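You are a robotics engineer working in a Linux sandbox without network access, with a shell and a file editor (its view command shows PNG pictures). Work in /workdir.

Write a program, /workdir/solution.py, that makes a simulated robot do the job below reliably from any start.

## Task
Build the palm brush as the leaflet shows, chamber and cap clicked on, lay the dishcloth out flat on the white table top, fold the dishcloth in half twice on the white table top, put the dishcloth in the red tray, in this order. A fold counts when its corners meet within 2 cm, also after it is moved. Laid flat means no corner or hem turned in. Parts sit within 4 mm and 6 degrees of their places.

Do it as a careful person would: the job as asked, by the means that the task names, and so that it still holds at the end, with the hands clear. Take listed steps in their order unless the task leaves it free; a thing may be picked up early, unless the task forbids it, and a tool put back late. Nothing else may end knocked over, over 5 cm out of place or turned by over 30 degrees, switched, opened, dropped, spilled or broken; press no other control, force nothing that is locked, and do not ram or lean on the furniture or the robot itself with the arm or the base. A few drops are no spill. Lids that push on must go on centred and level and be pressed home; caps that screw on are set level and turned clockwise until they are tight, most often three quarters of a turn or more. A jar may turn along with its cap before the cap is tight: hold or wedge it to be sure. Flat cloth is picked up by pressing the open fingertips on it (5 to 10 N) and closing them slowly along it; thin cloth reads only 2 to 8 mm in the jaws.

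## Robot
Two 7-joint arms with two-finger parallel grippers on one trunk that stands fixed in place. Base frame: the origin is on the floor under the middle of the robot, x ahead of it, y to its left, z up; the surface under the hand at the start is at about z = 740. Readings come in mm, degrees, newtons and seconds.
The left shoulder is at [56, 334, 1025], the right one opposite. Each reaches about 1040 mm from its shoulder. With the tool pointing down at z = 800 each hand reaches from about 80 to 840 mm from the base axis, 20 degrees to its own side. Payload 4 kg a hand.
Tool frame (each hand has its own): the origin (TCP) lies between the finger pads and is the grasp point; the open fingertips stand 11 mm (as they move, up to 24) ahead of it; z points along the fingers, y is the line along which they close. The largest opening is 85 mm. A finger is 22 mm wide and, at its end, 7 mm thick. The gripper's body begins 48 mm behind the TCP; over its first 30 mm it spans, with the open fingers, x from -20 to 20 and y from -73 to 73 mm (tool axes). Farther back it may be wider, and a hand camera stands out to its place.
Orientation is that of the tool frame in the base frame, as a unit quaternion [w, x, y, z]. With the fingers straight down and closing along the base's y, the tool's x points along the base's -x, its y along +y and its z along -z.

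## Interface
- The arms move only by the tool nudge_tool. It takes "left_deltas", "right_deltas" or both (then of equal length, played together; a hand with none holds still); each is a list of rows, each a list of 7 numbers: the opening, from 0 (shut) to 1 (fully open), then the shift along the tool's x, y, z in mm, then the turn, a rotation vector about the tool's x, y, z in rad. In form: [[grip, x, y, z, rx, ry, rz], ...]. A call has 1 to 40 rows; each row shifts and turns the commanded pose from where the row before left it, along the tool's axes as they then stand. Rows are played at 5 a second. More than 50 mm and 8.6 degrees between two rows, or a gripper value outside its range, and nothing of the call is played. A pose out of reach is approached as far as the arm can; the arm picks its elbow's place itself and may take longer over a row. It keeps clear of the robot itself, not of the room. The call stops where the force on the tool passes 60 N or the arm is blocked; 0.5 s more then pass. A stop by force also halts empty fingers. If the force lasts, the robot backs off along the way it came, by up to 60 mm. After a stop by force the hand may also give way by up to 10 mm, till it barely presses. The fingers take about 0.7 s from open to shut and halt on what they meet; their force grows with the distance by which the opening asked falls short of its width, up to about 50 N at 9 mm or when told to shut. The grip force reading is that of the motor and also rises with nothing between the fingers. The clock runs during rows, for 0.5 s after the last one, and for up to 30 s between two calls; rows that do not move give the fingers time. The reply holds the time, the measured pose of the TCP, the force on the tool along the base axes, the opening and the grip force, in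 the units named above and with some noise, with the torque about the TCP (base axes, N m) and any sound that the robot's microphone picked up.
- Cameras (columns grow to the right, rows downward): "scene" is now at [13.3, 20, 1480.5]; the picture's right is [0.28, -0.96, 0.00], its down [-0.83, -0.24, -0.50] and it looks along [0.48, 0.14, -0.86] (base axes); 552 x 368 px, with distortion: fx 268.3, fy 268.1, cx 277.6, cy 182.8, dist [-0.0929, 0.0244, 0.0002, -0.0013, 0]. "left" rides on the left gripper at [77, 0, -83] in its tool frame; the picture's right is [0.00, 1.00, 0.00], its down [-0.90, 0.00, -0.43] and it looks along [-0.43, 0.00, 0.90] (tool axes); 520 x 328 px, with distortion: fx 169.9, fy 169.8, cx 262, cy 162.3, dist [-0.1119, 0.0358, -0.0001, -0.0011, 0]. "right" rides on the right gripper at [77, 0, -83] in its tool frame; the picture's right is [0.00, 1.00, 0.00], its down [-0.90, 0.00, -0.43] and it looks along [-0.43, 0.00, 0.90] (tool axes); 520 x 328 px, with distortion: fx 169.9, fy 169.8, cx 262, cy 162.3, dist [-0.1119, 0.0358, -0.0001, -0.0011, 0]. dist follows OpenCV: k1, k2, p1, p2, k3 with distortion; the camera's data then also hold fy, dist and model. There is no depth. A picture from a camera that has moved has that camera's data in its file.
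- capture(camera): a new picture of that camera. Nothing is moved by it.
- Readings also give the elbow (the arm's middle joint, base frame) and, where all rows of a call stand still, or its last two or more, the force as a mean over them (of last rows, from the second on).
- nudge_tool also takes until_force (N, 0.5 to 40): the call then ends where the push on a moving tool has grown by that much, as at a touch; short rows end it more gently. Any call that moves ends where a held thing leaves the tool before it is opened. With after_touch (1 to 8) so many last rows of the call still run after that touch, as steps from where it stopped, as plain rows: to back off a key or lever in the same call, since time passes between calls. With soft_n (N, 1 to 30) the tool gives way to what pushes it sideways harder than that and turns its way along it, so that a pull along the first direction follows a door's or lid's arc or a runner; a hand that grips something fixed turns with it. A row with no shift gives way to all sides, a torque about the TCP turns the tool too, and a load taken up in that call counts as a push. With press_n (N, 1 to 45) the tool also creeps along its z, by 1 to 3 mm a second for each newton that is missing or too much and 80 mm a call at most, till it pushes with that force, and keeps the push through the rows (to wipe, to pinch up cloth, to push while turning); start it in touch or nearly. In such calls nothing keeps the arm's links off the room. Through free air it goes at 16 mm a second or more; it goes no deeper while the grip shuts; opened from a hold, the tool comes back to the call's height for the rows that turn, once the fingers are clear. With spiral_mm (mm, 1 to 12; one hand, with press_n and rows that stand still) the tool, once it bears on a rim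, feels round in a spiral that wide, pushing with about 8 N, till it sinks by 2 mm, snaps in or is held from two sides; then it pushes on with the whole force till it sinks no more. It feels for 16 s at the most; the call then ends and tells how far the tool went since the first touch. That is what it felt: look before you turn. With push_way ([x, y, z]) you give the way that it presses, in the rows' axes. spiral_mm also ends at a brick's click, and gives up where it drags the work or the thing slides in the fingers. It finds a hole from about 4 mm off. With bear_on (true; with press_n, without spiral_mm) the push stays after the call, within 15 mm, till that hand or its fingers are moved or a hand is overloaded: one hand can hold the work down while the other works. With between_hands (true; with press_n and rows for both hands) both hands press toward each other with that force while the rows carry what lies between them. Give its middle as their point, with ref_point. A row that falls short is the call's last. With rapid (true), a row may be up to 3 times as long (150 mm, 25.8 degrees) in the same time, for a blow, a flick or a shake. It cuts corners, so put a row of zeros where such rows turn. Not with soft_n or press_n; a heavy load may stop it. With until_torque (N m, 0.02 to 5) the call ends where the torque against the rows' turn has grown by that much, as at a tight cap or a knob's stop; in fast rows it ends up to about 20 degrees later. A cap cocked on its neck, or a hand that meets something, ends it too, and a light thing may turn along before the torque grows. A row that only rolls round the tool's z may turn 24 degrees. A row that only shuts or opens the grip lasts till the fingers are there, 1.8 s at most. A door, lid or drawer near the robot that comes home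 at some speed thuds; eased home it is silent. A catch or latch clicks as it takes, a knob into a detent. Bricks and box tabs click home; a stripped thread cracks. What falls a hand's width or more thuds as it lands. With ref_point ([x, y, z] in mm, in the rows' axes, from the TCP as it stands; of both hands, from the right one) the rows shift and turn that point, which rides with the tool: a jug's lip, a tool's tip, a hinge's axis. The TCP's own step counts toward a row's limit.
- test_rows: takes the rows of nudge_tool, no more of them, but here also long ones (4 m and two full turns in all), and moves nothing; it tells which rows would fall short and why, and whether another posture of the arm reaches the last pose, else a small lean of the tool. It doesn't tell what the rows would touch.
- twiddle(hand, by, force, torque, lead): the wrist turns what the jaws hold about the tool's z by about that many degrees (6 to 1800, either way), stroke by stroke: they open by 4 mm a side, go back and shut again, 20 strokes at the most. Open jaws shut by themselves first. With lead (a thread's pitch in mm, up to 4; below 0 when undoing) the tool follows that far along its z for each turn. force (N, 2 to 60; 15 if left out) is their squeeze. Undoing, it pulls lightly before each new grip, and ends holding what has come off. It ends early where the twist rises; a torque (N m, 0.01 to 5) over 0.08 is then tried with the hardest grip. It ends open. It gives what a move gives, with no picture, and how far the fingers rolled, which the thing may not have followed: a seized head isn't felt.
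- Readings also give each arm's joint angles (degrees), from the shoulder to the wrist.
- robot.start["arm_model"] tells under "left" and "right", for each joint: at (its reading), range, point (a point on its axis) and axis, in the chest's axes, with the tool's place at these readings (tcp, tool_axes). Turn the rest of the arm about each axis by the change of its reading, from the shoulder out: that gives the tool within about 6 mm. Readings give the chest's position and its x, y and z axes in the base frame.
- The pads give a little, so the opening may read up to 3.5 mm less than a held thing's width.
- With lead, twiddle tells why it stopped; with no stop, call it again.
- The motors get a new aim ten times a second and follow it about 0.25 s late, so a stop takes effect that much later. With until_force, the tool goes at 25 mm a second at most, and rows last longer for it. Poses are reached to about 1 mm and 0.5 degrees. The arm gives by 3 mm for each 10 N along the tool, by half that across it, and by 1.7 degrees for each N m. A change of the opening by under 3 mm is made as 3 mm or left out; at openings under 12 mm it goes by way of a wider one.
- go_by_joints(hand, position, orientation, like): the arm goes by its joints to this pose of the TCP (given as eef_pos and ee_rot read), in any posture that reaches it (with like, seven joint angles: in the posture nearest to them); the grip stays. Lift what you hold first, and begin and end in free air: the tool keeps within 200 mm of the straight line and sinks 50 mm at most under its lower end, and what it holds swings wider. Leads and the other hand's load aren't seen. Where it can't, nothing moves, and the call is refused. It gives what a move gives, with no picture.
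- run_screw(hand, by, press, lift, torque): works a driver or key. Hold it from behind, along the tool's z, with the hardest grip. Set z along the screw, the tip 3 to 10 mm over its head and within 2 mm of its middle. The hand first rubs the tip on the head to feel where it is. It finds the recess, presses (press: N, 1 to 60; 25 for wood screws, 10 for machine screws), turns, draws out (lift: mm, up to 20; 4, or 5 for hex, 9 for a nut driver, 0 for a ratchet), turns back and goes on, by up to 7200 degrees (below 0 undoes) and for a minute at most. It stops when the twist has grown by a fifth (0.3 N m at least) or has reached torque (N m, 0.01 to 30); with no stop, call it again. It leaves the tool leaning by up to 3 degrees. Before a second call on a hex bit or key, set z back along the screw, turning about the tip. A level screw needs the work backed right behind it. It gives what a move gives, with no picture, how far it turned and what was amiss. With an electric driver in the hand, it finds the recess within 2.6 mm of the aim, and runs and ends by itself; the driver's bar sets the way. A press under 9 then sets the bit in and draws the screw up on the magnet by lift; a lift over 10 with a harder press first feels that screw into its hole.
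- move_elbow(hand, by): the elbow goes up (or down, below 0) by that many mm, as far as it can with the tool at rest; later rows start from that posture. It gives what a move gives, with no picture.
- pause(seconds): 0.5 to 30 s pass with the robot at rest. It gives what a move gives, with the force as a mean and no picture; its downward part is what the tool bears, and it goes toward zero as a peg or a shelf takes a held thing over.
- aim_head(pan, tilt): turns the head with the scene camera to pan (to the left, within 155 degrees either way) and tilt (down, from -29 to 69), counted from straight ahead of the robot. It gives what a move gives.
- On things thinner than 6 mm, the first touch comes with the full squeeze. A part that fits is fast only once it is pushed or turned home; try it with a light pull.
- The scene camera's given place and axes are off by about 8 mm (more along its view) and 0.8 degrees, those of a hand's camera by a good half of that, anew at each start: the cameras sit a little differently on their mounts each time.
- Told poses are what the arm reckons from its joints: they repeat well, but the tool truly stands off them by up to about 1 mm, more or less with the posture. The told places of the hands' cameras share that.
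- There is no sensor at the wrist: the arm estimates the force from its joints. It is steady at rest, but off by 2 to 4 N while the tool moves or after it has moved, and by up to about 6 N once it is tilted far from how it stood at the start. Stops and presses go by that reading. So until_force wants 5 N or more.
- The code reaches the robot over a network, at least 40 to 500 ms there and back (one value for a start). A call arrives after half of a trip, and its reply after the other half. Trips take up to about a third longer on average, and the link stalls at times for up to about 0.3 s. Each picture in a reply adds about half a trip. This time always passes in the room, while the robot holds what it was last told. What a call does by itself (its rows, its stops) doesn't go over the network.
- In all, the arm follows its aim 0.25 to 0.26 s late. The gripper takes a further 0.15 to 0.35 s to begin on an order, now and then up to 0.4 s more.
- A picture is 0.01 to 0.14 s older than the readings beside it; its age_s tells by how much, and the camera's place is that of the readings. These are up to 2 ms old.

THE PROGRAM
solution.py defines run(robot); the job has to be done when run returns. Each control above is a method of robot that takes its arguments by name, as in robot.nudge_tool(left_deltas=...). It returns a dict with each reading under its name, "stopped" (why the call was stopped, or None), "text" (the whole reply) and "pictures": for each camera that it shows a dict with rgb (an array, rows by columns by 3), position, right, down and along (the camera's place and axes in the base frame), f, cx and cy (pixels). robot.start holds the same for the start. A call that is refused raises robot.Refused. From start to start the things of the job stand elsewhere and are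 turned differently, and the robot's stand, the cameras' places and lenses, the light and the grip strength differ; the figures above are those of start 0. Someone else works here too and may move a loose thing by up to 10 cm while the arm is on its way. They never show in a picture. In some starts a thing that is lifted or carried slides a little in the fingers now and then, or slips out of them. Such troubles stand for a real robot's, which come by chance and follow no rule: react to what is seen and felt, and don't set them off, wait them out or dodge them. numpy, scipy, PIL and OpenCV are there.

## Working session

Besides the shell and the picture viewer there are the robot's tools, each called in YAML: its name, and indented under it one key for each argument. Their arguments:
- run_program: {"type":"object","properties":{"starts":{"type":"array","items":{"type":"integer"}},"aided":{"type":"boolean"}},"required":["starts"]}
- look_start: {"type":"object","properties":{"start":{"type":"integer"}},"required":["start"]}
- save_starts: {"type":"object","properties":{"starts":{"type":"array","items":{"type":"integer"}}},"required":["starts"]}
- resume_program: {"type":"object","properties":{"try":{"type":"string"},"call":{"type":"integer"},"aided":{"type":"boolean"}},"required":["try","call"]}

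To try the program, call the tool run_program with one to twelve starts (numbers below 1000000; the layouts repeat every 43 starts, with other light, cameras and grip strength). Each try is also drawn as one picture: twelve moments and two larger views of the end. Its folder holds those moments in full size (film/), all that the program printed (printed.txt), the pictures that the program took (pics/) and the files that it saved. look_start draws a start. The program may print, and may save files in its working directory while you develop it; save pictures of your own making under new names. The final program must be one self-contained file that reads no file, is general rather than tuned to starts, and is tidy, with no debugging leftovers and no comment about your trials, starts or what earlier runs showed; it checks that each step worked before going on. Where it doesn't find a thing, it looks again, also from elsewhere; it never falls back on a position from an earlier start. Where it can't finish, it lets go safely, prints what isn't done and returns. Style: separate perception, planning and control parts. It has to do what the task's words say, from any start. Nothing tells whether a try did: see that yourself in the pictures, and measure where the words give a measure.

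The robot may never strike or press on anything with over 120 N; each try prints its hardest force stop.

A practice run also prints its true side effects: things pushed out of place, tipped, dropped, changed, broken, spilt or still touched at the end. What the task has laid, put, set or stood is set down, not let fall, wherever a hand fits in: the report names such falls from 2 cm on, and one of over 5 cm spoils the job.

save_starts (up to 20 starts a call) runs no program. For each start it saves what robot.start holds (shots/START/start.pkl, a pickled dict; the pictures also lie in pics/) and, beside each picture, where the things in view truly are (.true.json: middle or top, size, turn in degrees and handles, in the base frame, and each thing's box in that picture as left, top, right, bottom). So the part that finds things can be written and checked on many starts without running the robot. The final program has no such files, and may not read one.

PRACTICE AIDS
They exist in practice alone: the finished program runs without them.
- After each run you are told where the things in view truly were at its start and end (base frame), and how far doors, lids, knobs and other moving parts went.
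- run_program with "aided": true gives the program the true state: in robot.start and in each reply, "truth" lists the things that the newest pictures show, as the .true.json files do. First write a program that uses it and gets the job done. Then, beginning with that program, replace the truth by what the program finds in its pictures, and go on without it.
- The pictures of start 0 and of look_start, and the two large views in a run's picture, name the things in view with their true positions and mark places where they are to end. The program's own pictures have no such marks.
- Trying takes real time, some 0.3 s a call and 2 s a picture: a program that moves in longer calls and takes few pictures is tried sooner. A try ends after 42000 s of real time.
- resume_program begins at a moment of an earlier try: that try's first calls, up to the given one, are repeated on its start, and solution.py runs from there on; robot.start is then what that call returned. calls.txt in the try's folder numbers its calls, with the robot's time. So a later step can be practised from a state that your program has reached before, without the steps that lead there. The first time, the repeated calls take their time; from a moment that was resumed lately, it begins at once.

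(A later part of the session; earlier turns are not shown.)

run_program:
  starts: [101,102,103,104,105,106,107,108,109,110]
  aided: true

```text
start 101: the program ran to its end; ended at 653 s after 305 calls; force stops 0; side effects: none; picture: runs/137_start101/film.png
truly, at the start (base frame, mm): drip dish middle [563.0, -34.0, 756.0], turned 178.0 degrees; drain grid middle [676.0, 214.0, 748.0], turned 172.0 degrees; bristle head middle [514.0, 226.0, 758.0], turned -7.0 degrees; soap chamber middle [659.0, 38.0, 759.0], turned 99.0 degrees; push cap middle [559.0, 47.0, 750.0], turned -152.0 degrees; dishcloth middle [552.0, -240.0, 760.0], its own corners [[514.0, -217.0, 741.0], [525.0, -306.0, 741.0], [634.0, -307.0, 741.0], [617.0, -110.0, 741.0]], 32% lying open; white table top top [610.0, 150.0, 740.0], turned 90.0 degrees; set tray top [336.0, 89.0, 744.0], turned -87.0 degrees; red tray middle [336.0, 89.0, 754.0], turned -87.0 degrees; sandal soap middle [455.0, 315.0, 749.0], turned -81.0 degrees; rose soap middle [370.0, 315.0, 749.0], turned -95.0 degrees; sampler box right side middle [422.0, 414.0, 741.0], turned to -0.0 degrees (shut 90.0, open 0.0); sampler box right back ear middle [511.0, 414.0, 741.0], turned to 0.0 degrees (shut 90.0, open 0.0); sampler box right front ear middle [332.0, 414.0, 741.0], turned to -0.0 degrees (shut 90.0, open 0.0); sampler box right lid wing middle [598.0, 425.0, 741.0], turned to 0.0 degrees (shut 90.0, open 0.0)
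truly, at the end (base frame, mm): drip dish middle [563.0, -34.0, 756.0], turned 178.0 degrees; bristle head middle [563.0, -35.0, 782.0], turned -22.0 degrees; soap chamber middle [563.0, -35.0, 812.0], turned 73.0 degrees; push cap middle [563.0, -35.0, 835.0], turned -158.0 degrees; dishcloth middle [338.0, 90.0, 748.0], its own corners [[412.0, 156.0, 750.0], [410.0, 158.0, 745.0], [412.0, 155.0, 746.0], [415.0, 156.0, 748.0]], 25% lying open; white table top top [610.0, 150.0, 740.0], turned 90.0 degrees; set tray top [336.0, 89.0, 744.0], turned -87.0 degrees; sampler box left side middle [422.0, 626.0, 741.0], turned to -0.0 degrees (shut 90.0, open 0.0); sampler box left front ear middle [332.0, 626.0, 741.0], turned to -0.0 degrees (shut 90.0, open 0.0); sampler box middle [422.0, 520.0, 741.0], turned -90.0 degrees; sampler box front wall middle [333.0, 520.0, 741.0], turned to -0.0 degrees (shut 90.0, open 0.0); neem soap middle [415.0, 725.0, 749.0], turned -88.0 degrees; sampler box wall top middle [305.0, 520.0, 741.0], turned to -0.0 degrees (shut 90.0, open 0.0); lemon soap middle [330.0, 725.0, 749.0], turned -102.0 degrees; sampler box left back ear middle [511.0, 626.0, 741.0], turned to 0.0 degrees (shut 90.0, open 0.0); sampler box inner wall middle [278.0, 520.0, 741.0], turned to -0.0 degrees (shut 90.0, open 0.0)
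truly, parts that move: sampler box right side turns from 90 (shut) to 0 (open) degrees: -0 at the start, -0 to -0 on the way, -0 at the end; sampler box right back ear turns from 90 (shut) to 0 (open) degrees: 0 at the start, 0 to 0 on the way, 0 at the end; sampler box right front ear turns from 90 (shut) to 0 (open) degrees: -0 at the start, -0 to -0 on the way, -0 at the end; sampler box right lid wing turns from 90 (shut) to 0 (open) degrees: 0 at the start, 0 to 0 on the way, 0 at the end; sampler box left side turns from 90 (shut) to 0 (open) degrees: -0 at the start, -0 to -0 on the way, -0 at the end; sampler box left front ear turns from 90 (shut) to 0 (open) degrees: -0 at the start, -0 to -0 on the way, -0 at the end; sampler box front wall turns from 90 (shut) to 0 (open) degrees: -0 at the start, -0 to -0 on the way, -0 at the end; sampler box wall top turns from 90 (shut) to 0 (open) degrees: -0 at the start, -0 to -0 on the way, -0 at the end

start 102: the program ran to its end; ended at 588 s after 296 calls; force stops 0; side effects: none; picture: runs/137_start102/film.png
truly, at the start (base frame, mm): drip dish middle [572.0, 68.0, 756.0], turned -90.0 degrees; drain grid middle [644.0, 156.0, 748.0], turned 85.0 degrees; bristle head middle [679.0, 0.0, 758.0], turned 30.0 degrees; soap chamber middle [669.0, 235.0, 759.0], turned 22.0 degrees; push cap middle [504.0, -42.0, 750.0], turned -47.0 degrees; dishcloth middle [583.0, -245.0, 760.0], its own corners [[555.0, -192.0, 741.0], [529.0, -290.0, 741.0], [643.0, -318.0, 741.0], [662.0, -128.0, 741.0]], 34% lying open; white table top top [610.0, 200.0, 740.0], turned 90.0 degrees; set tray top [364.0, 125.0, 744.0], turned -86.0 degrees; red tray middle [364.0, 125.0, 754.0], turned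 -86.0 degrees; sandal soap middle [455.0, 365.0, 749.0], turned -81.0 degrees; rose soap middle [370.0, 365.0, 749.0], turned -95.0 degrees; sampler box right back ear middle [511.0, 464.0, 741.0], turned to 0.0 degrees (shut 90.0, open 0.0); sampler box right side middle [422.0, 464.0, 741.0], turned to -0.0 degrees (shut 90.0, open 0.0); sampler box right lid wing middle [598.0, 475.0, 741.0], turned to 0.0 degrees (shut 90.0, open 0.0); sampler box right front ear middle [332.0, 464.0, 741.0], turned to -0.0 degrees (shut 90.0, open 0.0); brush leaflet middle [871.0, 61.0, 873.0], turned -88.0 degrees
truly, at the end (base frame, mm): drip dish middle [573.0, 68.0, 756.0], turned -90.0 degrees; bristle head middle [573.0, 68.0, 782.0], turned -51.0 degrees; soap chamber middle [573.0, 68.0, 812.0], turned 18.0 degrees; push cap middle [573.0, 68.0, 835.0], turned -33.0 degrees; dishcloth middle [381.0, 118.0, 748.0], its own corners [[447.0, 192.0, 749.0], [450.0, 185.0, 745.0], [451.0, 185.0, 746.0], [454.0, 185.0, 748.0]], 26% lying open; white table top top [610.0, 200.0, 740.0], turned 90.0 degrees; set tray top [364.0, 125.0, 744.0], turned -86.0 degrees; sampler box middle [422.0, 570.0, 741.0], turned -90.0 degrees; sampler box front wall middle [333.0, 570.0, 741.0], turned to -0.0 degrees (shut 90.0, open 0.0); sampler box left side middle [422.0, 676.0, 741.0], turned to -0.0 degrees (shut 90.0, open 0.0); sampler box wall top middle [305.0, 570.0, 741.0], turned to -0.0 degrees (shut 90.0, open 0.0); sampler box left front ear middle [332.0, 676.0, 741.0], turned to -0.0 degrees (shut 90.0, open 0.0); sampler box inner wall middle [277.0, 570.0, 741.0], turned to -0.0 degrees (shut 90.0, open 0.0); sampler box back wall middle [511.0, 570.0, 741.0], turned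 to -0.0 degrees (shut 90.0, open 0.0); sampler box right side middle [422.0, 464.0, 741.0], turned to -0.0 degrees (shut 90.0, open 0.0); sampler box left back ear middle [511.0, 676.0, 741.0], turned to 0.0 degrees (shut 90.0, open 0.0)
truly, parts that move: sampler box right back ear turns from 90 (shut) to 0 (open) degrees: 0 at the start, 0 to 0 on the way, 0 at the end; sampler box right side turns from 90 (shut) to 0 (open) degrees: -0 at the start, -0 to -0 on the way, -0 at the end; sampler box right lid wing turns from 90 (shut) to 0 (open) degrees: 0 at the start, 0 to 0 on the way, 0 at the end; sampler box right front ear turns from 90 (shut) to 0 (open) degrees: -0 at the start, -0 to -0 on the way, -0 at the end; sampler box front wall turns from 90 (shut) to 0 (open) degrees: -0 at the start, -0 to -0 on the way, -0 at the end; sampler box left side turns from 90 (shut) to 0 (open) degrees: -0 at the start, -0 to -0 on the way, -0 at the end; sampler box wall top turns from 90 (shut) to 0 (open) degrees: -0 at the start, -0 to -0 on the way, -0 at the end; sampler box left front ear turns from 90 (shut) to 0 (open) degrees: -0 at the start, -0 to -0 on the way, -0 at the end

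start 103: the program ran to its end; ended at 713 s after 300 calls; force stops 0; side effects: none; picture: runs/137_start103/film.png
truly, at the start (base frame, mm): drip dish middle [648.0, 122.0, 756.0], turned 112.0 degrees; drain grid middle [749.0, 167.0, 748.0], turned -24.0 degrees; bristle head middle [639.0, 241.0, 758.0], turned -82.0 degrees; soap chamber middle [569.0, -15.0, 759.0], turned -118.0 degrees; push cap middle [690.0, -15.0, 750.0], turned -50.0 degrees; dishcloth middle [713.0, -197.0, 758.0], its own corners [[679.0, -175.0, 741.0], [677.0, -260.0, 741.0], [814.0, -248.0, 741.0], [730.0, -69.0, 741.0]], 36% lying open; white table top top [710.0, 200.0, 740.0], turned 90.0 degrees; set tray top [431.0, 141.0, 744.0], turned -89.0 degrees; rose soap middle [470.0, 365.0, 749.0], turned -95.0 degrees; sandal soap middle [555.0, 365.0, 749.0], turned -81.0 degrees; sampler box right side middle [522.0, 464.0, 741.0], turned to -0.0 degrees (shut 90.0, open 0.0); sampler box right front ear middle [432.0, 464.0, 741.0], turned to -0.0 degrees (shut 90.0, open 0.0); red tray middle [431.0, 141.0, 754.0], turned -89.0 degrees; sampler box right back ear middle [611.0, 464.0, 741.0], turned to 0.0 degrees (shut 90.0, open 0.0); sampler box middle [522.0, 570.0, 741.0], turned -90.0 degrees; sampler box right lid wing middle [698.0, 475.0, 741.0], turned to 0.0 degrees (shut 90.0, open 0.0)
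truly, at the end (base frame, mm): drip dish middle [651.0, 122.0, 756.0], turned 112.0 degrees; bristle head middle [650.0, 123.0, 782.0], turned -94.0 degrees; soap chamber middle [650.0, 123.0, 812.0], turned -103.0 degrees; push cap middle [650.0, 123.0, 835.0], turned -56.0 degrees; dishcloth middle [449.0, 164.0, 748.0], its own corners [[514.0, 237.0, 752.0], [514.0, 241.0, 745.0], [517.0, 237.0, 747.0], [515.0, 238.0, 748.0]], 26% lying open; white table top top [710.0, 200.0, 740.0], turned 90.0 degrees; set tray top [431.0, 141.0, 744.0], turned -89.0 degrees; sampler box wall top middle [405.0, 570.0, 741.0], turned to -0.0 degrees (shut 90.0, open 0.0); sampler box inner wall middle [378.0, 570.0, 741.0], turned to -0.0 degrees (shut 90.0, open 0.0); sampler box front wall middle [433.0, 570.0, 741.0], turned to -0.0 degrees (shut 90.0, open 0.0); sampler box left front ear middle [432.0, 676.0, 741.0], turned to -0.0 degrees (shut 90.0, open 0.0); sampler box middle [522.0, 570.0, 741.0], turned -90.0 degrees; sampler box right front ear middle [432.0, 464.0, 741.0], turned to -0.0 degrees (shut 90.0, open 0.0); sampler box left side middle [522.0, 676.0, 741.0], turned to -0.0 degrees (shut 90.0, open 0.0); lemon soap middle [430.0, 775.0, 749.0], turned -102.0 degrees; sampler box right side middle [522.0, 464.0, 741.0], turned to -0.0 degrees (shut 90.0, open 0.0)
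truly, parts that move: sampler box right side turns from 90 (shut) to 0 (open) degrees: -0 at the start, -0 to -0 on the way, -0 at the end; sampler box right front ear turns from 90 (shut) to 0 (open) degrees: -0 at the start, -0 to -0 on the way, -0 at the end; sampler box right back ear turns from 90 (shut) to 0 (open) degrees: 0 at the start, 0 to 0 on the way, 0 at the end; sampler box right lid wing turns from 90 (shut) to 0 (open) degrees: 0 at the start, 0 to 0 on the way, 0 at the end; sampler box inner wall turns from 90 (shut) to 0 (open) degrees: -0 at the start, -0 to -0 on the way, -0 at the end; sampler box wall top turns from 90 (shut) to 0 (open) degrees: -0 at the start, -0 to -0 on the way, -0 at the end; sampler box front wall turns from 90 (shut) to 0 (open) degrees: -0 at the start, -0 to -0 on the way, -0 at the end; sampler box left front ear turns from 90 (shut) to 0 (open) degrees: -0 at the start, -0 to -0 on the way, -0 at the end

start 104: the program ran to its end; ended at 663 s after 323 calls; force stops 0; side effects: none; picture: runs/137_start104/film.png
truly, at the start (base frame, mm): drip dish middle [522.0, 57.0, 756.0], turned 26.0 degrees; drain grid middle [664.0, 95.0, 748.0], turned -6.0 degrees; bristle head middle [565.0, 299.0, 758.0], turned 40.0 degrees; soap chamber middle [681.0, -78.0, 759.0], turned -55.0 degrees; push cap middle [575.0, 177.0, 750.0], turned 73.0 degrees; dishcloth middle [598.0, -283.0, 761.0], its own corners [[552.0, -252.0, 741.0], [571.0, -349.0, 741.0], [671.0, -359.0, 741.0], [627.0, -143.0, 741.0]], 36% lying open; white table top top [610.0, 150.0, 740.0], turned 90.0 degrees; set tray top [354.0, -2.0, 744.0], turned -89.0 degrees; red tray middle [354.0, -2.0, 754.0], turned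 -89.0 degrees; sandal soap middle [455.0, 315.0, 749.0], turned -81.0 degrees; rose soap middle [370.0, 315.0, 749.0], turned -95.0 degrees; brush leaflet middle [862.0, -49.0, 873.0], turned -98.0 degrees; sampler box right side middle [422.0, 414.0, 741.0], turned to -0.0 degrees (shut 90.0, open 0.0); sampler box right back ear middle [511.0, 414.0, 741.0], turned to 0.0 degrees (shut 90.0, open 0.0); sampler box right front ear middle [332.0, 414.0, 741.0], turned to -0.0 degrees (shut 90.0, open 0.0)
truly, at the end (base frame, mm): drip dish middle [520.0, 56.0, 756.0], turned 26.0 degrees; bristle head middle [522.0, 57.0, 782.0], turned 19.0 degrees; soap chamber middle [522.0, 57.0, 812.0], turned -33.0 degrees; push cap middle [522.0, 57.0, 835.0], turned 60.0 degrees; dishcloth middle [369.0, 16.0, 748.0], its own corners [[429.0, 98.0, 754.0], [430.0, 93.0, 745.0], [433.0, 91.0, 746.0], [427.0, 98.0, 748.0]], 26% lying open; white table top top [610.0, 150.0, 740.0], turned 90.0 degrees; set tray top [354.0, -2.0, 744.0], turned -89.0 degrees; sampler box left side middle [422.0, 626.0, 741.0], turned to -0.0 degrees (shut 90.0, open 0.0); sampler box left front ear middle [332.0, 626.0, 741.0], turned to -0.0 degrees (shut 90.0, open 0.0); sampler box middle [422.0, 520.0, 741.0], turned -90.0 degrees; sampler box front wall middle [333.0, 520.0, 741.0], turned to -0.0 degrees (shut 90.0, open 0.0); neem soap middle [415.0, 725.0, 749.0], turned -88.0 degrees; sampler box wall top middle [305.0, 520.0, 741.0], turned to -0.0 degrees (shut 90.0, open 0.0); sampler box left back ear middle [511.0, 626.0, 741.0], turned to 0.0 degrees (shut 90.0, open 0.0); lemon soap middle [330.0, 725.0, 749.0], turned -102.0 degrees; sampler box inner wall middle [277.0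, 520.0, 741.0], turned to -0.0 degrees (shut 90.0, open 0.0)
truly, parts that move: sampler box right side turns from 90 (shut) to 0 (open) degrees: -0 at the start, -0 to -0 on the way, -0 at the end; sampler box right back ear turns from 90 (shut) to 0 (open) degrees: 0 at the start, 0 to 0 on the way, 0 at the end; sampler box right front ear turns from 90 (shut) to 0 (open) degrees: -0 at the start, -0 to -0 on the way, -0 at the end; sampler box left side turns from 90 (shut) to 0 (open) degrees: -0 at the start, -0 to -0 on the way, -0 at the end; sampler box left front ear turns from 90 (shut) to 0 (open) degrees: -0 at the start, -0 to -0 on the way, -0 at the end; sampler box front wall turns from 90 (shut) to 0 (open) degrees: -0 at the start, -0 to -0 on the way, -0 at the end; sampler box wall top turns from 90 (shut) to 0 (open) degrees: -0 at the start, -0 to -0 on the way, -0 at the end; sampler box left back ear turns from 90 (shut) to 0 (open) degrees: 0 at the start, 0 to 0 on the way, 0 at the end

start 105: the program ran to its end; ended at 681 s after 311 calls; force stops 0; side effects: none; picture: runs/137_start105/film.png
truly, at the start (base frame, mm): drip dish middle [604.0, -54.0, 756.0], turned 121.0 degrees; drain grid middle [650.0, 207.0, 748.0], turned -12.0 degrees; bristle head middle [572.0, 323.0, 758.0], turned -74.0 degrees; soap chamber middle [539.0, 141.0, 759.0], turned -14.0 degrees; push cap middle [634.0, 118.0, 750.0], turned -48.0 degrees; dishcloth middle [570.0, -272.0, 759.0], its own corners [[499.0, -212.0, 741.0], [533.0, -331.0, 741.0], [695.0, -354.0, 741.0], [594.0, -142.0, 741.0]], 37% lying open; white table top top [610.0, 150.0, 740.0], turned 90.0 degrees; set tray top [351.0, 129.0, 744.0],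 turned -88.0 degrees; sandal soap middle [455.0, 315.0, 749.0], turned -81.0 degrees; rose soap middle [370.0, 315.0, 749.0], turned -95.0 degrees; sampler box right back ear middle [511.0, 414.0, 741.0], turned to 0.0 degrees (shut 90.0, open 0.0); sampler box right side middle [422.0, 414.0, 741.0], turned to -0.0 degrees (shut 90.0, open 0.0); red tray middle [351.0, 129.0, 754.0], turned -88.0 degrees; sampler box right front ear middle [332.0, 414.0, 741.0], turned to -0.0 degrees (shut 90.0, open 0.0); sampler box right lid wing middle [598.0, 425.0, 741.0], turned to 0.0 degrees (shut 90.0, open 0.0); sampler box back wall middle [511.0, 520.0, 741.0], turned to -0.0 degrees (shut 90.0, open 0.0)
truly, at the end (base frame, mm): drip dish middle [604.0, -54.0, 756.0], turned 121.0 degrees; bristle head middle [604.0, -54.0, 782.0], turned -107.0 degrees; soap chamber middle [604.0, -54.0, 812.0], turned -26.0 degrees; push cap middle [604.0, -54.0, 835.0], turned -54.0 degrees; dishcloth middle [357.0, 133.0, 748.0], its own corners [[425.0, 204.0, 749.0], [423.0, 206.0, 745.0], [425.0, 203.0, 746.0], [429.0, 200.0, 749.0]], 25% lying open; white table top top [610.0, 150.0, 740.0], turned 90.0 degrees; set tray top [351.0, 129.0, 744.0], turned -88.0 degrees; sampler box left side middle [422.0, 626.0, 741.0], turned to -0.0 degrees (shut 90.0, open 0.0); sampler box left front ear middle [332.0, 626.0, 741.0], turned to -0.0 degrees (shut 90.0, open 0.0); sampler box middle [422.0, 520.0, 741.0], turned -90.0 degrees; sampler box front wall middle [333.0, 520.0, 741.0], turned to -0.0 degrees (shut 90.0, open 0.0); neem soap middle [415.0, 725.0, 749.0], turned -88.0 degrees; sampler box wall top middle [305.0, 520.0, 741.0], turned to -0.0 degrees (shut 90.0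, open 0.0); lemon soap middle [330.0, 725.0, 749.0], turned -102.0 degrees; sampler box left back ear middle [511.0, 626.0, 741.0], turned to 0.0 degrees (shut 90.0, open 0.0); sampler box inner wall middle [277.0, 520.0, 741.0], turned to -0.0 degrees (shut 90.0, open 0.0)
truly, parts that move: sampler box right back ear turns from 90 (shut) to 0 (open) degrees: 0 at the start, 0 to 0 on the way, 0 at the end; sampler box right side turns from 90 (shut) to 0 (open) degrees: -0 at the start, -0 to -0 on the way, -0 at the end; sampler box right front ear turns from 90 (shut) to 0 (open) degrees: -0 at the start, -0 to -0 on the way, -0 at the end; sampler box right lid wing turns from 90 (shut) to 0 (open) degrees: 0 at the start, 0 to 0 on the way, 0 at the end; sampler box back wall turns from 90 (shut) to 0 (open) degrees: -0 at the start, -0 to -0 on the way, -0 at the end; sampler box left side turns from 90 (shut) to 0 (open) degrees: -0 at the start, -0 to -0 on the way, -0 at the end; sampler box left front ear turns from 90 (shut) to 0 (open) degrees: -0 at the start, -0 to -0 on the way, -0 at the end; sampler box front wall turns from 90 (shut) to 0 (open) degrees: -0 at the start, -0 to -0 on the way, -0 at the end

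start 106: the program ran to its end; ended at 570 s after 309 calls; force stops 0; side effects: none; picture: runs/137_start106/film.png
truly, at the start (base frame, mm): drip dish middle [538.0, -22.0, 756.0], turned -94.0 degrees; drain grid middle [623.0, 270.0, 748.0], turned 114.0 degrees; bristle head middle [646.0, -6.0, 758.0], turned -83.0 degrees; soap chamber middle [580.0, 150.0, 759.0], turned 20.0 degrees; push cap middle [659.0, 188.0, 750.0], turned 16.0 degrees; dishcloth middle [576.0, -287.0, 759.0], its own corners [[551.0, -259.0, 741.0], [551.0, -340.0, 743.0], [648.0, -375.0, 741.0], [653.0, -174.0, 741.0]], 31% lying open; white table top top [610.0, 150.0, 740.0], turned 90.0 degrees; set tray top [353.0, 40.0, 744.0], turned -96.0 degrees; sandal soap middle [455.0, 315.0, 749.0], turned -81.0 degrees; rose soap middle [370.0, 315.0, 749.0], turned -95.0 degrees; red tray middle [353.0, 40.0, 754.0], turned -96.0 degrees; brush leaflet middle [825.0, -77.0, 873.0], turned -89.0 degrees; sampler box right side middle [422.0, 414.0, 741.0], turned to -0.0 degrees (shut 90.0, open 0.0); sampler box right back ear middle [511.0, 414.0, 741.0], turned to 0.0 degrees (shut 90.0, open 0.0); sampler box right front ear middle [332.0, 414.0, 741.0], turned to -0.0 degrees (shut 90.0, open 0.0)
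truly, at the end (base frame, mm): drip dish middle [538.0, -22.0, 756.0], turned -94.0 degrees; bristle head middle [539.0, -22.0, 782.0], turned -68.0 degrees; soap chamber middle [539.0, -22.0, 812.0], turned 3.0 degrees; push cap middle [539.0, -22.0, 835.0], turned 8.0 degrees; dishcloth middle [353.0, 42.0, 748.0], its own corners [[427.0, 107.0, 750.0], [427.0, 111.0, 745.0], [428.0, 107.0, 746.0], [427.0, 109.0, 748.0]], 25% lying open; white table top top [610.0, 150.0, 740.0], turned 90.0 degrees; set tray top [353.0, 40.0, 744.0], turned -96.0 degrees; sampler box left side middle [422.0, 626.0, 741.0], turned to -0.0 degrees (shut 90.0, open 0.0); sampler box left front ear middle [332.0, 626.0, 741.0], turned to -0.0 degrees (shut 90.0, open 0.0); sampler box middle [422.0, 520.0, 741.0], turned -90.0 degrees; sampler box front wall middle [333.0, 520.0, 741.0], turned to -0.0 degrees (shut 90.0, open 0.0); neem soap middle [415.0, 725.0, 749.0], turned -88.0 degrees; sampler box wall top middle [305.0, 520.0, 741.0], turned to -0.0 degrees (shut 90.0, open 0.0); lemon soap middle [330.0, 725.0, 749.0], turned -102.0 degrees; sampler box left back ear middle [511.0, 626.0, 741.0], turned to 0.0 degrees (shut 90.0, open 0.0); sampler box inner wall middle [277.0, 520.0, 741.0], turned to -0.0 degrees (shut 90.0, open 0.0)
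truly, parts that move: sampler box right side turns from 90 (shut) to 0 (open) degrees: -0 at the start, -0 to -0 on the way, -0 at the end; sampler box right back ear turns from 90 (shut) to 0 (open) degrees: 0 at the start, 0 to 0 on the way, 0 at the end; sampler box right front ear turns from 90 (shut) to 0 (open) degrees: -0 at the start, -0 to -0 on the way, -0 at the end; sampler box left side turns from 90 (shut) to 0 (open) degrees: -0 at the start, -0 to -0 on the way, -0 at the end; sampler box left front ear turns from 90 (shut) to 0 (open) degrees: -0 at the start, -0 to -0 on the way, -0 at the end; sampler box front wall turns from 90 (shut) to 0 (open) degrees: -0 at the start, -0 to -0 on the way, -0 at the end; sampler box wall top turns from 90 (shut) to 0 (open) degrees: -0 at the start, -0 to -0 on the way, -0 at the end; sampler box left back ear turns from 90 (shut) to 0 (open) degrees: 0 at the start, 0 to 0 on the way, 0 at the end

start 107: the program ran to its end; ended at 628 s after 330 calls; force stops 0; side effects: none; picture: runs/137_start107/film.png
truly, at the start (base frame, mm): drip dish middle [620.0, 250.0, 756.0], turned -67.0 degrees; drain grid middle [706.0, -21.0, 748.0], turned 1.0 degrees; bristle head middle [463.0, -87.0, 758.0], turned -126.0 degrees; soap chamber middle [675.0, 96.0, 759.0], turned 116.0 degrees; push cap middle [581.0, 93.0, 750.0], turned -89.0 degrees; dishcloth middle [581.0, -276.0, 760.0], its own corners [[552.0, -246.0, 741.0], [533.0, -329.0, 741.0], [660.0, -363.0, 741.0], [677.0, -161.0, 741.0]], 35% lying open; white table top top [610.0, 150.0, 740.0], turned 90.0 degrees; set tray top [411.0, 126.0, 744.0], turned -63.0 degrees; sandal soap middle [455.0, 315.0, 749.0],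 turned -81.0 degrees; red tray middle [411.0, 126.0, 754.0], turned -63.0 degrees; rose soap middle [370.0, 315.0, 749.0], turned -95.0 degrees; sampler box right back ear middle [511.0, 414.0, 741.0], turned to 0.0 degrees (shut 90.0, open 0.0); sampler box right side middle [422.0, 414.0, 741.0], turned to -0.0 degrees (shut 90.0, open 0.0); sampler box right lid wing middle [598.0, 425.0, 741.0], turned to 0.0 degrees (shut 90.0, open 0.0); sampler box right front ear middle [332.0, 414.0, 741.0], turned to -0.0 degrees (shut 90.0, open 0.0); brush leaflet middle [876.0, -42.0, 873.0], turned -97.0 degrees
truly, at the end (base frame, mm): drip dish middle [619.0, 250.0, 756.0], turned -67.0 degrees; bristle head middle [619.0, 250.0, 782.0], turned -89.0 degrees; soap chamber middle [619.0, 250.0, 812.0], turned 126.0 degrees; push cap middle [619.0, 250.0, 835.0], turned -94.0 degrees; dishcloth middle [419.0, 116.0, 748.0], its own corners [[461.0, 203.0, 749.0], [462.0, 203.0, 745.0], [464.0, 202.0, 746.0], [467.0, 201.0, 748.0]], 26% lying open; white table top top [610.0, 150.0, 740.0], turned 90.0 degrees; set tray top [411.0, 126.0, 744.0], turned -63.0 degrees; sampler box left side middle [422.0, 626.0, 741.0], turned to -0.0 degrees (shut 90.0, open 0.0); sampler box left front ear middle [332.0, 626.0, 741.0], turned to -0.0 degrees (shut 90.0, open 0.0); sampler box middle [422.0, 520.0, 741.0], turned -90.0 degrees; sampler box front wall middle [333.0, 520.0, 741.0], turned to -0.0 degrees (shut 90.0, open 0.0); neem soap middle [415.0, 725.0, 749.0], turned -88.0 degrees; sampler box wall top middle [305.0, 520.0, 741.0], turned to -0.0 degrees (shut 90.0, open 0.0); lemon soap middle [330.0, 725.0, 749.0], turned -102.0 degrees; sampler box left back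 ear middle [511.0, 626.0, 741.0], turned to 0.0 degrees (shut 90.0, open 0.0); sampler box inner wall middle [278.0, 520.0, 741.0], turned to -0.0 degrees (shut 90.0, open 0.0)
truly, parts that move: sampler box right back ear turns from 90 (shut) to 0 (open) degrees: 0 at the start, 0 to 0 on the way, 0 at the end; sampler box right side turns from 90 (shut) to 0 (open) degrees: -0 at the start, -0 to -0 on the way, -0 at the end; sampler box right lid wing turns from 90 (shut) to 0 (open) degrees: 0 at the start, 0 to 0 on the way, 0 at the end; sampler box right front ear turns from 90 (shut) to 0 (open) degrees: -0 at the start, -0 to -0 on the way, -0 at the end; sampler box left side turns from 90 (shut) to 0 (open) degrees: -0 at the start, -0 to -0 on the way, -0 at the end; sampler box left front ear turns from 90 (shut) to 0 (open) degrees: -0 at the start, -0 to -0 on the way, -0 at the end; sampler box front wall turns from 90 (shut) to 0 (open) degrees: -0 at the start, -0 to -0 on the way, -0 at the end; sampler box wall top turns from 90 (shut) to 0 (open) degrees: -0 at the start, -0 to -0 on the way, -0 at the end

start 108: the program ran to its end; ended at 647 s after 321 calls; force stops 0; side effects: none; picture: runs/137_start108/film.png
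truly, at the start (base frame, mm): drip dish middle [599.0, 99.0, 756.0], turned 170.0 degrees; drain grid middle [619.0, -62.0, 748.0], turned 91.0 degrees; bristle head middle [435.0, 182.0, 758.0], turned -24.0 degrees; soap chamber middle [704.0, 230.0, 759.0], turned 153.0 degrees; push cap middle [545.0, 214.0, 750.0], turned 22.0 degrees; dishcloth middle [525.0, -266.0, 761.0], its own corners [[494.0, -245.0, 741.0], [477.0, -325.0, 741.0], [626.0, -334.0, 741.0], [582.0, -150.0, 741.0]], 28% lying open; white table top top [610.0, 150.0, 740.0], turned 90.0 degrees; set tray top [408.0, -30.0, 744.0], turned -104.0 degrees; sandal soap middle [455.0, 315.0, 749.0], turned -81.0 degrees; rose soap middle [370.0, 315.0, 749.0], turned -95.0 degrees; sampler box right back ear middle [511.0, 414.0, 741.0], turned to 0.0 degrees (shut 90.0, open 0.0); sampler box right side middle [422.0, 414.0, 741.0], turned to -0.0 degrees (shut 90.0, open 0.0); red tray middle [408.0, -30.0, 754.0], turned -104.0 degrees; sampler box right lid wing middle [598.0, 425.0, 741.0], turned to 0.0 degrees (shut 90.0, open 0.0); sampler box right front ear middle [332.0, 414.0, 741.0], turned to -0.0 degrees (shut 90.0, open 0.0); sampler box back wall middle [511.0, 520.0, 741.0], turned to -0.0 degrees (shut 90.0, open 0.0)
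truly, at the end (base frame, mm): drip dish middle [599.0, 99.0, 756.0], turned 170.0 degrees; bristle head middle [599.0, 99.0, 782.0], turned -26.0 degrees; soap chamber middle [599.0, 99.0, 812.0], turned 153.0 degrees; push cap middle [599.0, 99.0, 835.0], turned 11.0 degrees; dishcloth middle [410.0, -36.0, 748.0], its own corners [[498.0, 14.0, 749.0], [495.0, 12.0, 745.0], [498.0, 7.0, 747.0], [499.0, 9.0, 748.0]], 26% lying open; white table top top [610.0, 150.0, 740.0], turned 90.0 degrees; set tray top [408.0, -30.0, 744.0], turned -104.0 degrees; sampler box left side middle [422.0, 626.0, 741.0], turned to -0.0 degrees (shut 90.0, open 0.0); sampler box left front ear middle [332.0, 626.0, 741.0], turned to -0.0 degrees (shut 90.0, open 0.0); sampler box middle [422.0, 520.0, 741.0], turned -90.0 degrees; sampler box front wall middle [333.0, 520.0, 741.0], turned to -0.0 degrees (shut 90.0, open 0.0); neem soap middle [415.0, 725.0, 749.0], turned -88.0 degrees; sampler box wall top middle [305.0, 520.0, 741.0], turned to -0.0 degrees (shut 90.0, open 0.0); lemon soap middle [330.0, 725.0, 749.0], turned -102.0 degrees; sampler box left back ear middle [511.0, 626.0, 741.0], turned to 0.0 degrees (shut 90.0, open 0.0); sampler box inner wall middle [277.0, 520.0, 741.0], turned to -0.0 degrees (shut 90.0, open 0.0)
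truly, parts that move: sampler box right back ear turns from 90 (shut) to 0 (open) degrees: 0 at the start, 0 to 0 on the way, 0 at the end; sampler box right side turns from 90 (shut) to 0 (open) degrees: -0 at the start, -0 to -0 on the way, -0 at the end; sampler box right lid wing turns from 90 (shut) to 0 (open) degrees: 0 at the start, 0 to 0 on the way, 0 at the end; sampler box right front ear turns from 90 (shut) to 0 (open) degrees: -0 at the start, -0 to -0 on the way, -0 at the end; sampler box back wall turns from 90 (shut) to 0 (open) degrees: -0 at the start, -0 to -0 on the way, -0 at the end; sampler box left side turns from 90 (shut) to 0 (open) degrees: -0 at the start, -0 to -0 on the way, -0 at the end; sampler box left front ear turns from 90 (shut) to 0 (open) degrees: -0 at the start, -0 to -0 on the way, -0 at the end; sampler box front wall turns from 90 (shut) to 0 (open) degrees: -0 at the start, -0 to -0 on the way, -0 at the end

start 109: the program ran to its end; ended at 640 s after 318 calls; force stops 0; side effects: none; picture: runs/137_start109/film.png
truly, at the start (base frame, mm): drip dish middle [570.0, -77.0, 756.0], turned 96.0 degrees; drain grid middle [683.0, -10.0, 748.0], turned 157.0 degrees; bristle head middle [650.0, 172.0, 758.0], turned -26.0 degrees; soap chamber middle [567.0, 78.0, 759.0], turned 17.0 degrees; push cap middle [548.0, 181.0, 750.0], turned -118.0 degrees; dishcloth middle [634.0, -328.0, 756.0], its own corners [[589.0, -314.0, 743.0], [583.0, -408.0, 748.0], [741.0, -388.0, 741.0], [659.0, -200.0, 741.0]], 32% lying open; white table top top [660.0, 100.0, 740.0], turned 90.0 degrees; set tray top [394.0, -11.0, 744.0], turned -91.0 degrees; rose soap middle [420.0, 265.0, 749.0],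 turned -95.0 degrees; sandal soap middle [505.0, 265.0, 749.0], turned -81.0 degrees; red tray middle [394.0, -11.0, 754.0], turned -91.0 degrees; sampler box right side middle [472.0, 364.0, 741.0], turned to -0.0 degrees (shut 90.0, open 0.0); sampler box right front ear middle [382.0, 364.0, 741.0], turned to -0.0 degrees (shut 90.0, open 0.0); sampler box right back ear middle [561.0, 364.0, 741.0], turned to 0.0 degrees (shut 90.0, open 0.0)
truly, at the end (base frame, mm): drip dish middle [570.0, -77.0, 756.0], turned 96.0 degrees; drain grid middle [570.0, -77.0, 756.0], turned 110.0 degrees; bristle head middle [572.0, -77.0, 782.0], turned -49.0 degrees; soap chamber middle [572.0, -77.0, 812.0], turned 6.0 degrees; push cap middle [572.0, -77.0, 835.0], turned -140.0 degrees; dishcloth middle [392.0, -19.0, 748.0], its own corners [[460.0, 52.0, 749.0], [467.0, 42.0, 745.0], [468.0, 42.0, 747.0], [462.0, 50.0, 748.0]], 26% lying open; white table top top [660.0, 100.0, 740.0], turned 90.0 degrees; set tray top [394.0, -11.0, 744.0], turned -91.0 degrees; sampler box left front ear middle [382.0, 576.0, 741.0], turned to -0.0 degrees (shut 90.0, open 0.0); lemon soap middle [380.0, 675.0, 749.0], turned -102.0 degrees; neem soap middle [465.0, 675.0, 749.0], turned -88.0 degrees; sampler box left side middle [472.0, 576.0, 741.0], turned to -0.0 degrees (shut 90.0, open 0.0); sampler box front wall middle [383.0, 470.0, 741.0], turned to -0.0 degrees (shut 90.0, open 0.0); sampler box wall top middle [355.0, 470.0, 741.0], turned to -0.0 degrees (shut 90.0, open 0.0); sampler box inner wall middle [327.0, 470.0, 741.0], turned to -0.0 degrees (shut 90.0, open 0.0); sampler box middle [472.0, 470.0, 741.0], turned -90.0 degrees
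truly, parts that move: sampler box right side turns from 90 (shut) to 0 (open) degrees: -0 at the start, -0 to -0 on the way, -0 at the end; sampler box right front ear turns from 90 (shut) to 0 (open) degrees: -0 at the start, -0 to -0 on the way, -0 at the end; sampler box right back ear turns from 90 (shut) to 0 (open) degrees: 0 at the start, 0 to 0 on the way, 0 at the end; sampler box left front ear turns from 90 (shut) to 0 (open) degrees: -0 at the start, -0 to -0 on the way, -0 at the end; sampler box left side turns from 90 (shut) to 0 (open) degrees: -0 at the start, -0 to -0 on the way, -0 at the end; sampler box front wall turns from 90 (shut) to 0 (open) degrees: -0 at the start, -0 to -0 on the way, -0 at the end; sampler box wall top turns from 90 (shut) to 0 (open) degrees: -0 at the start, -0 to -0 on the way, -0 at the end; sampler box inner wall turns from 90 (shut) to 0 (open) degrees: -0 at the start, -0 to -0 on the way, -0 at the end

start 110: the program ran to its end; ended at 619 s after 310 calls; force stops 0; side effects: none; picture: runs/137_start110/film.png
truly, at the start (base frame, mm): drip dish middle [664.0, -18.0, 756.0], turned -145.0 degrees; drain grid middle [770.0, 142.0, 748.0], turned -13.0 degrees; bristle head middle [624.0, 108.0, 758.0], turned -137.0 degrees; soap chamber middle [615.0, 238.0, 759.0], turned -61.0 degrees; push cap middle [570.0, -61.0, 750.0], turned 135.0 degrees; dishcloth middle [623.0, -292.0, 759.0], its own corners [[588.0, -248.0, 741.0], [575.0, -349.0, 741.0], [675.0, -337.0, 741.0], [622.0, -191.0, 743.0]], 29% lying open; white table top top [660.0, 150.0, 740.0], turned 90.0 degrees; set tray top [400.0, 53.0, 744.0], turned -104.0 degrees; sandal soap middle [505.0, 315.0, 749.0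], turned -81.0 degrees; rose soap middle [420.0, 315.0, 749.0], turned -95.0 degrees; sampler box right side middle [472.0, 414.0, 741.0], turned to -0.0 degrees (shut 90.0, open 0.0); sampler box right back ear middle [561.0, 414.0, 741.0], turned to 0.0 degrees (shut 90.0, open 0.0); red tray middle [400.0, 53.0, 754.0], turned -104.0 degrees; sampler box right front ear middle [382.0, 414.0, 741.0], turned to -0.0 degrees (shut 90.0, open 0.0); sampler box right lid wing middle [648.0, 425.0, 741.0], turned to 0.0 degrees (shut 90.0, open 0.0); sampler box middle [472.0, 520.0, 741.0], turned -90.0 degrees
truly, at the end (base frame, mm): drip dish middle [664.0, -18.0, 756.0], turned -145.0 degrees; bristle head middle [666.0, -18.0, 782.0], turned -145.0 degrees; soap chamber middle [666.0, -18.0, 812.0], turned -96.0 degrees; push cap middle [666.0, -18.0, 835.0], turned 135.0 degrees; dishcloth middle [405.0, 45.0, 748.0], its own corners [[494.0, 88.0, 749.0], [494.0, 82.0, 745.0], [495.0, 82.0, 746.0], [496.0, 79.0, 747.0]], 26% lying open; white table top top [660.0, 150.0, 740.0], turned 90.0 degrees; set tray top [400.0, 53.0, 744.0], turned -104.0 degrees; sampler box left front ear middle [382.0, 626.0, 741.0], turned to -0.0 degrees (shut 90.0, open 0.0); sampler box front wall middle [383.0, 520.0, 741.0], turned to -0.0 degrees (shut 90.0, open 0.0); sampler box left side middle [472.0, 626.0, 741.0], turned to -0.0 degrees (shut 90.0, open 0.0); sampler box wall top middle [355.0, 520.0, 741.0], turned to -0.0 degrees (shut 90.0, open 0.0); sampler box inner wall middle [327.0, 520.0, 741.0], turned to -0.0 degrees (shut 90.0, open 0.0); lemon soap middle [380.0, 725.0, 749.0], turned -102.0 degrees; sampler box middle [472.0, 520.0, 741.0], turned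 -90.0 degrees; neem soap middle [465.0, 725.0, 749.0], turned -88.0 degrees; sampler box left back ear middle [561.0, 626.0, 741.0], turned to 0.0 degrees (shut 90.0, open 0.0)
truly, parts that move: sampler box right side turns from 90 (shut) to 0 (open) degrees: -0 at the start, -0 to -0 on the way, -0 at the end; sampler box right back ear turns from 90 (shut) to 0 (open) degrees: 0 at the start, 0 to 0 on the way, 0 at the end; sampler box right front ear turns from 90 (shut) to 0 (open) degrees: -0 at the start, -0 to -0 on the way, -0 at the end; sampler box right lid wing turns from 90 (shut) to 0 (open) degrees: 0 at the start, 0 to 0 on the way, 0 at the end; sampler box left front ear turns from 90 (shut) to 0 (open) degrees: -0 at the start, -0 to -0 on the way, -0 at the end; sampler box front wall turns from 90 (shut) to 0 (open) degrees: -0 at the start, -0 to -0 on the way, -0 at the end; sampler box wall top turns from 90 (shut) to 0 (open) degrees: -0 at the start, -0 to -0 on the way, -0 at the end; sampler box left side turns from 90 (shut) to 0 (open) degrees: -0 at the start, -0 to -0 on the way, -0 at the end
```

```bash
cd /workdir && tools/sm 137
```

```text
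137_start101 648s [c53 fit the bristle head: the fingers missed the bristle head] B1.0/835 c149:0.37>sp d c156:0.56>sp c172:0.98>sm c185:0.99>sq d c192:1.0>F1 c208:g4>F2 c215:g4>F2 c222:g4>F2 c245:S9>t c252:S9>t c259:S9>T c266:S14>T c292:S6>n c301:S6>None [c304 The job is done.] 
137_start102 584s B1.0/835 c147:0.43>sp c164:0.99>sm c177:0.99>sq d c184:0.98>F1 c200:g4>F2 c207:g5>F2 c214:g5>F2 c237:S9>t c244:S9>t c251:S11>T c258:S13>T c283:S10>n c292:S10>None [c295 The job is done.] 
137_start103 708s B1.4/835 c155:0.42>sp c173:0.98>sm c186:0.99>sq d c193:0.99>F1 c208:g4>F2 c215:g5>F2 c240:S8>t c248:S8>t c255:S8>T c262:S12>T c287:S9>n c296:S8>None [c299 The job is done.] 
137_start104 659s [c53 fit the bristle head: the fingers missed the bristle head] [c87 fit the soap chamber: the soap chamber slipped out of the fingers] B2.2/835 c176:0.4>sp c194:0.98>sm c207:1.0>sq c210:1.0>F1 c226:g7>F2 c233:g9>F2 c240:g9>F2 c265:S17>t c272:S13>t c279:S13>T c286:S16>T c311:S16>n c320:S11>None [c322 The job is done.] 
137_start105 676s B1.4/835 c153:0.39>sp d c160:0.65>sp c176:0.99>sm c189:0.99>sq d c196:0.99>F1 c211:g5>F2 c218:g6>F2 c225:g6>F2 c249:S9>t c256:S10>t c263:S11>T c270:S16>T c298:S9>n c307:S9>None [c310 The job is done.] 
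137_start106 567s [c52 fit the bristle head: the fingers missed the bristle head] B1.0/835 c152:0.34>sp d c159:0.56>sp c176:0.97>sm c189:0.98>sq d c196:0.99>F1 c212:g4>F2 c219:g4>F2 c226:g4>F2 c250:S7>t c257:S7>t c264:S7>T c271:S11>T c296:S9>n c305:S6>None [c308 The job is done.] 
137_start107 624s [c36 fit the drain grid: the drain grid slipped out of the fingers] [c48 fit the drain grid: the fingers missed the drain grid] B1.4/835 c178:0.42>sp c197:1.0>sm c210:0.99>sq d c217:0.99>F1 c232:g3>F2 c239:g5>F2 c246:g4>F2 c271:S7>t c278:S8>t c285:S8>T c292:S13>T c318:S7>n c327:S6>None [c329 The job is done.] 
137_start108 643s B1.0/835 c163:0.34>sp d c170:0.56>sp c186:0.99>sm c199:0.99>sq d c206:0.99>F1 c222:g8>F2 c229:g8>F2 c236:g8>F2 c260:S12>t c267:S11>t c275:S13>T c282:S14>T c309:S8>n c318:S7>None [c320 The job is done.] 
137_start109 636s [c33 fit the drain grid: the fingers missed the drain grid] B2.0/835 c156:0.33>sp d d d c163:0.57>sp d c170:0.73>sp c186:0.99>sm c199:0.99>sq d c206:0.98>F1 c221:g3>F2 c229:g3>F2 c236:g2>F2 c259:S10>t c266:S10>t c273:S10>T c280:S12>T c305:S12>n c314:S13>None [c317 The job is done.] 
137_start110 615s [c74 ! ["stopped in row 8 (left hand): the force on the tool changed by as ] [c74 fit the soap chamber: a move ended early (stopped in row 8 (left hand)] B2.0/835 c151:0.32>sp d c158:0.58>sp c175:0.98>sm c188:1.0>sq d c195:0.99>F1 c211:g6>F2 c218:g7>F2 c225:g8>F2 c249:S9>t c256:S10>t c264:S12>T c271:S14>T c297:S10>n c306:S9>None [c309 The job is done.] 
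```

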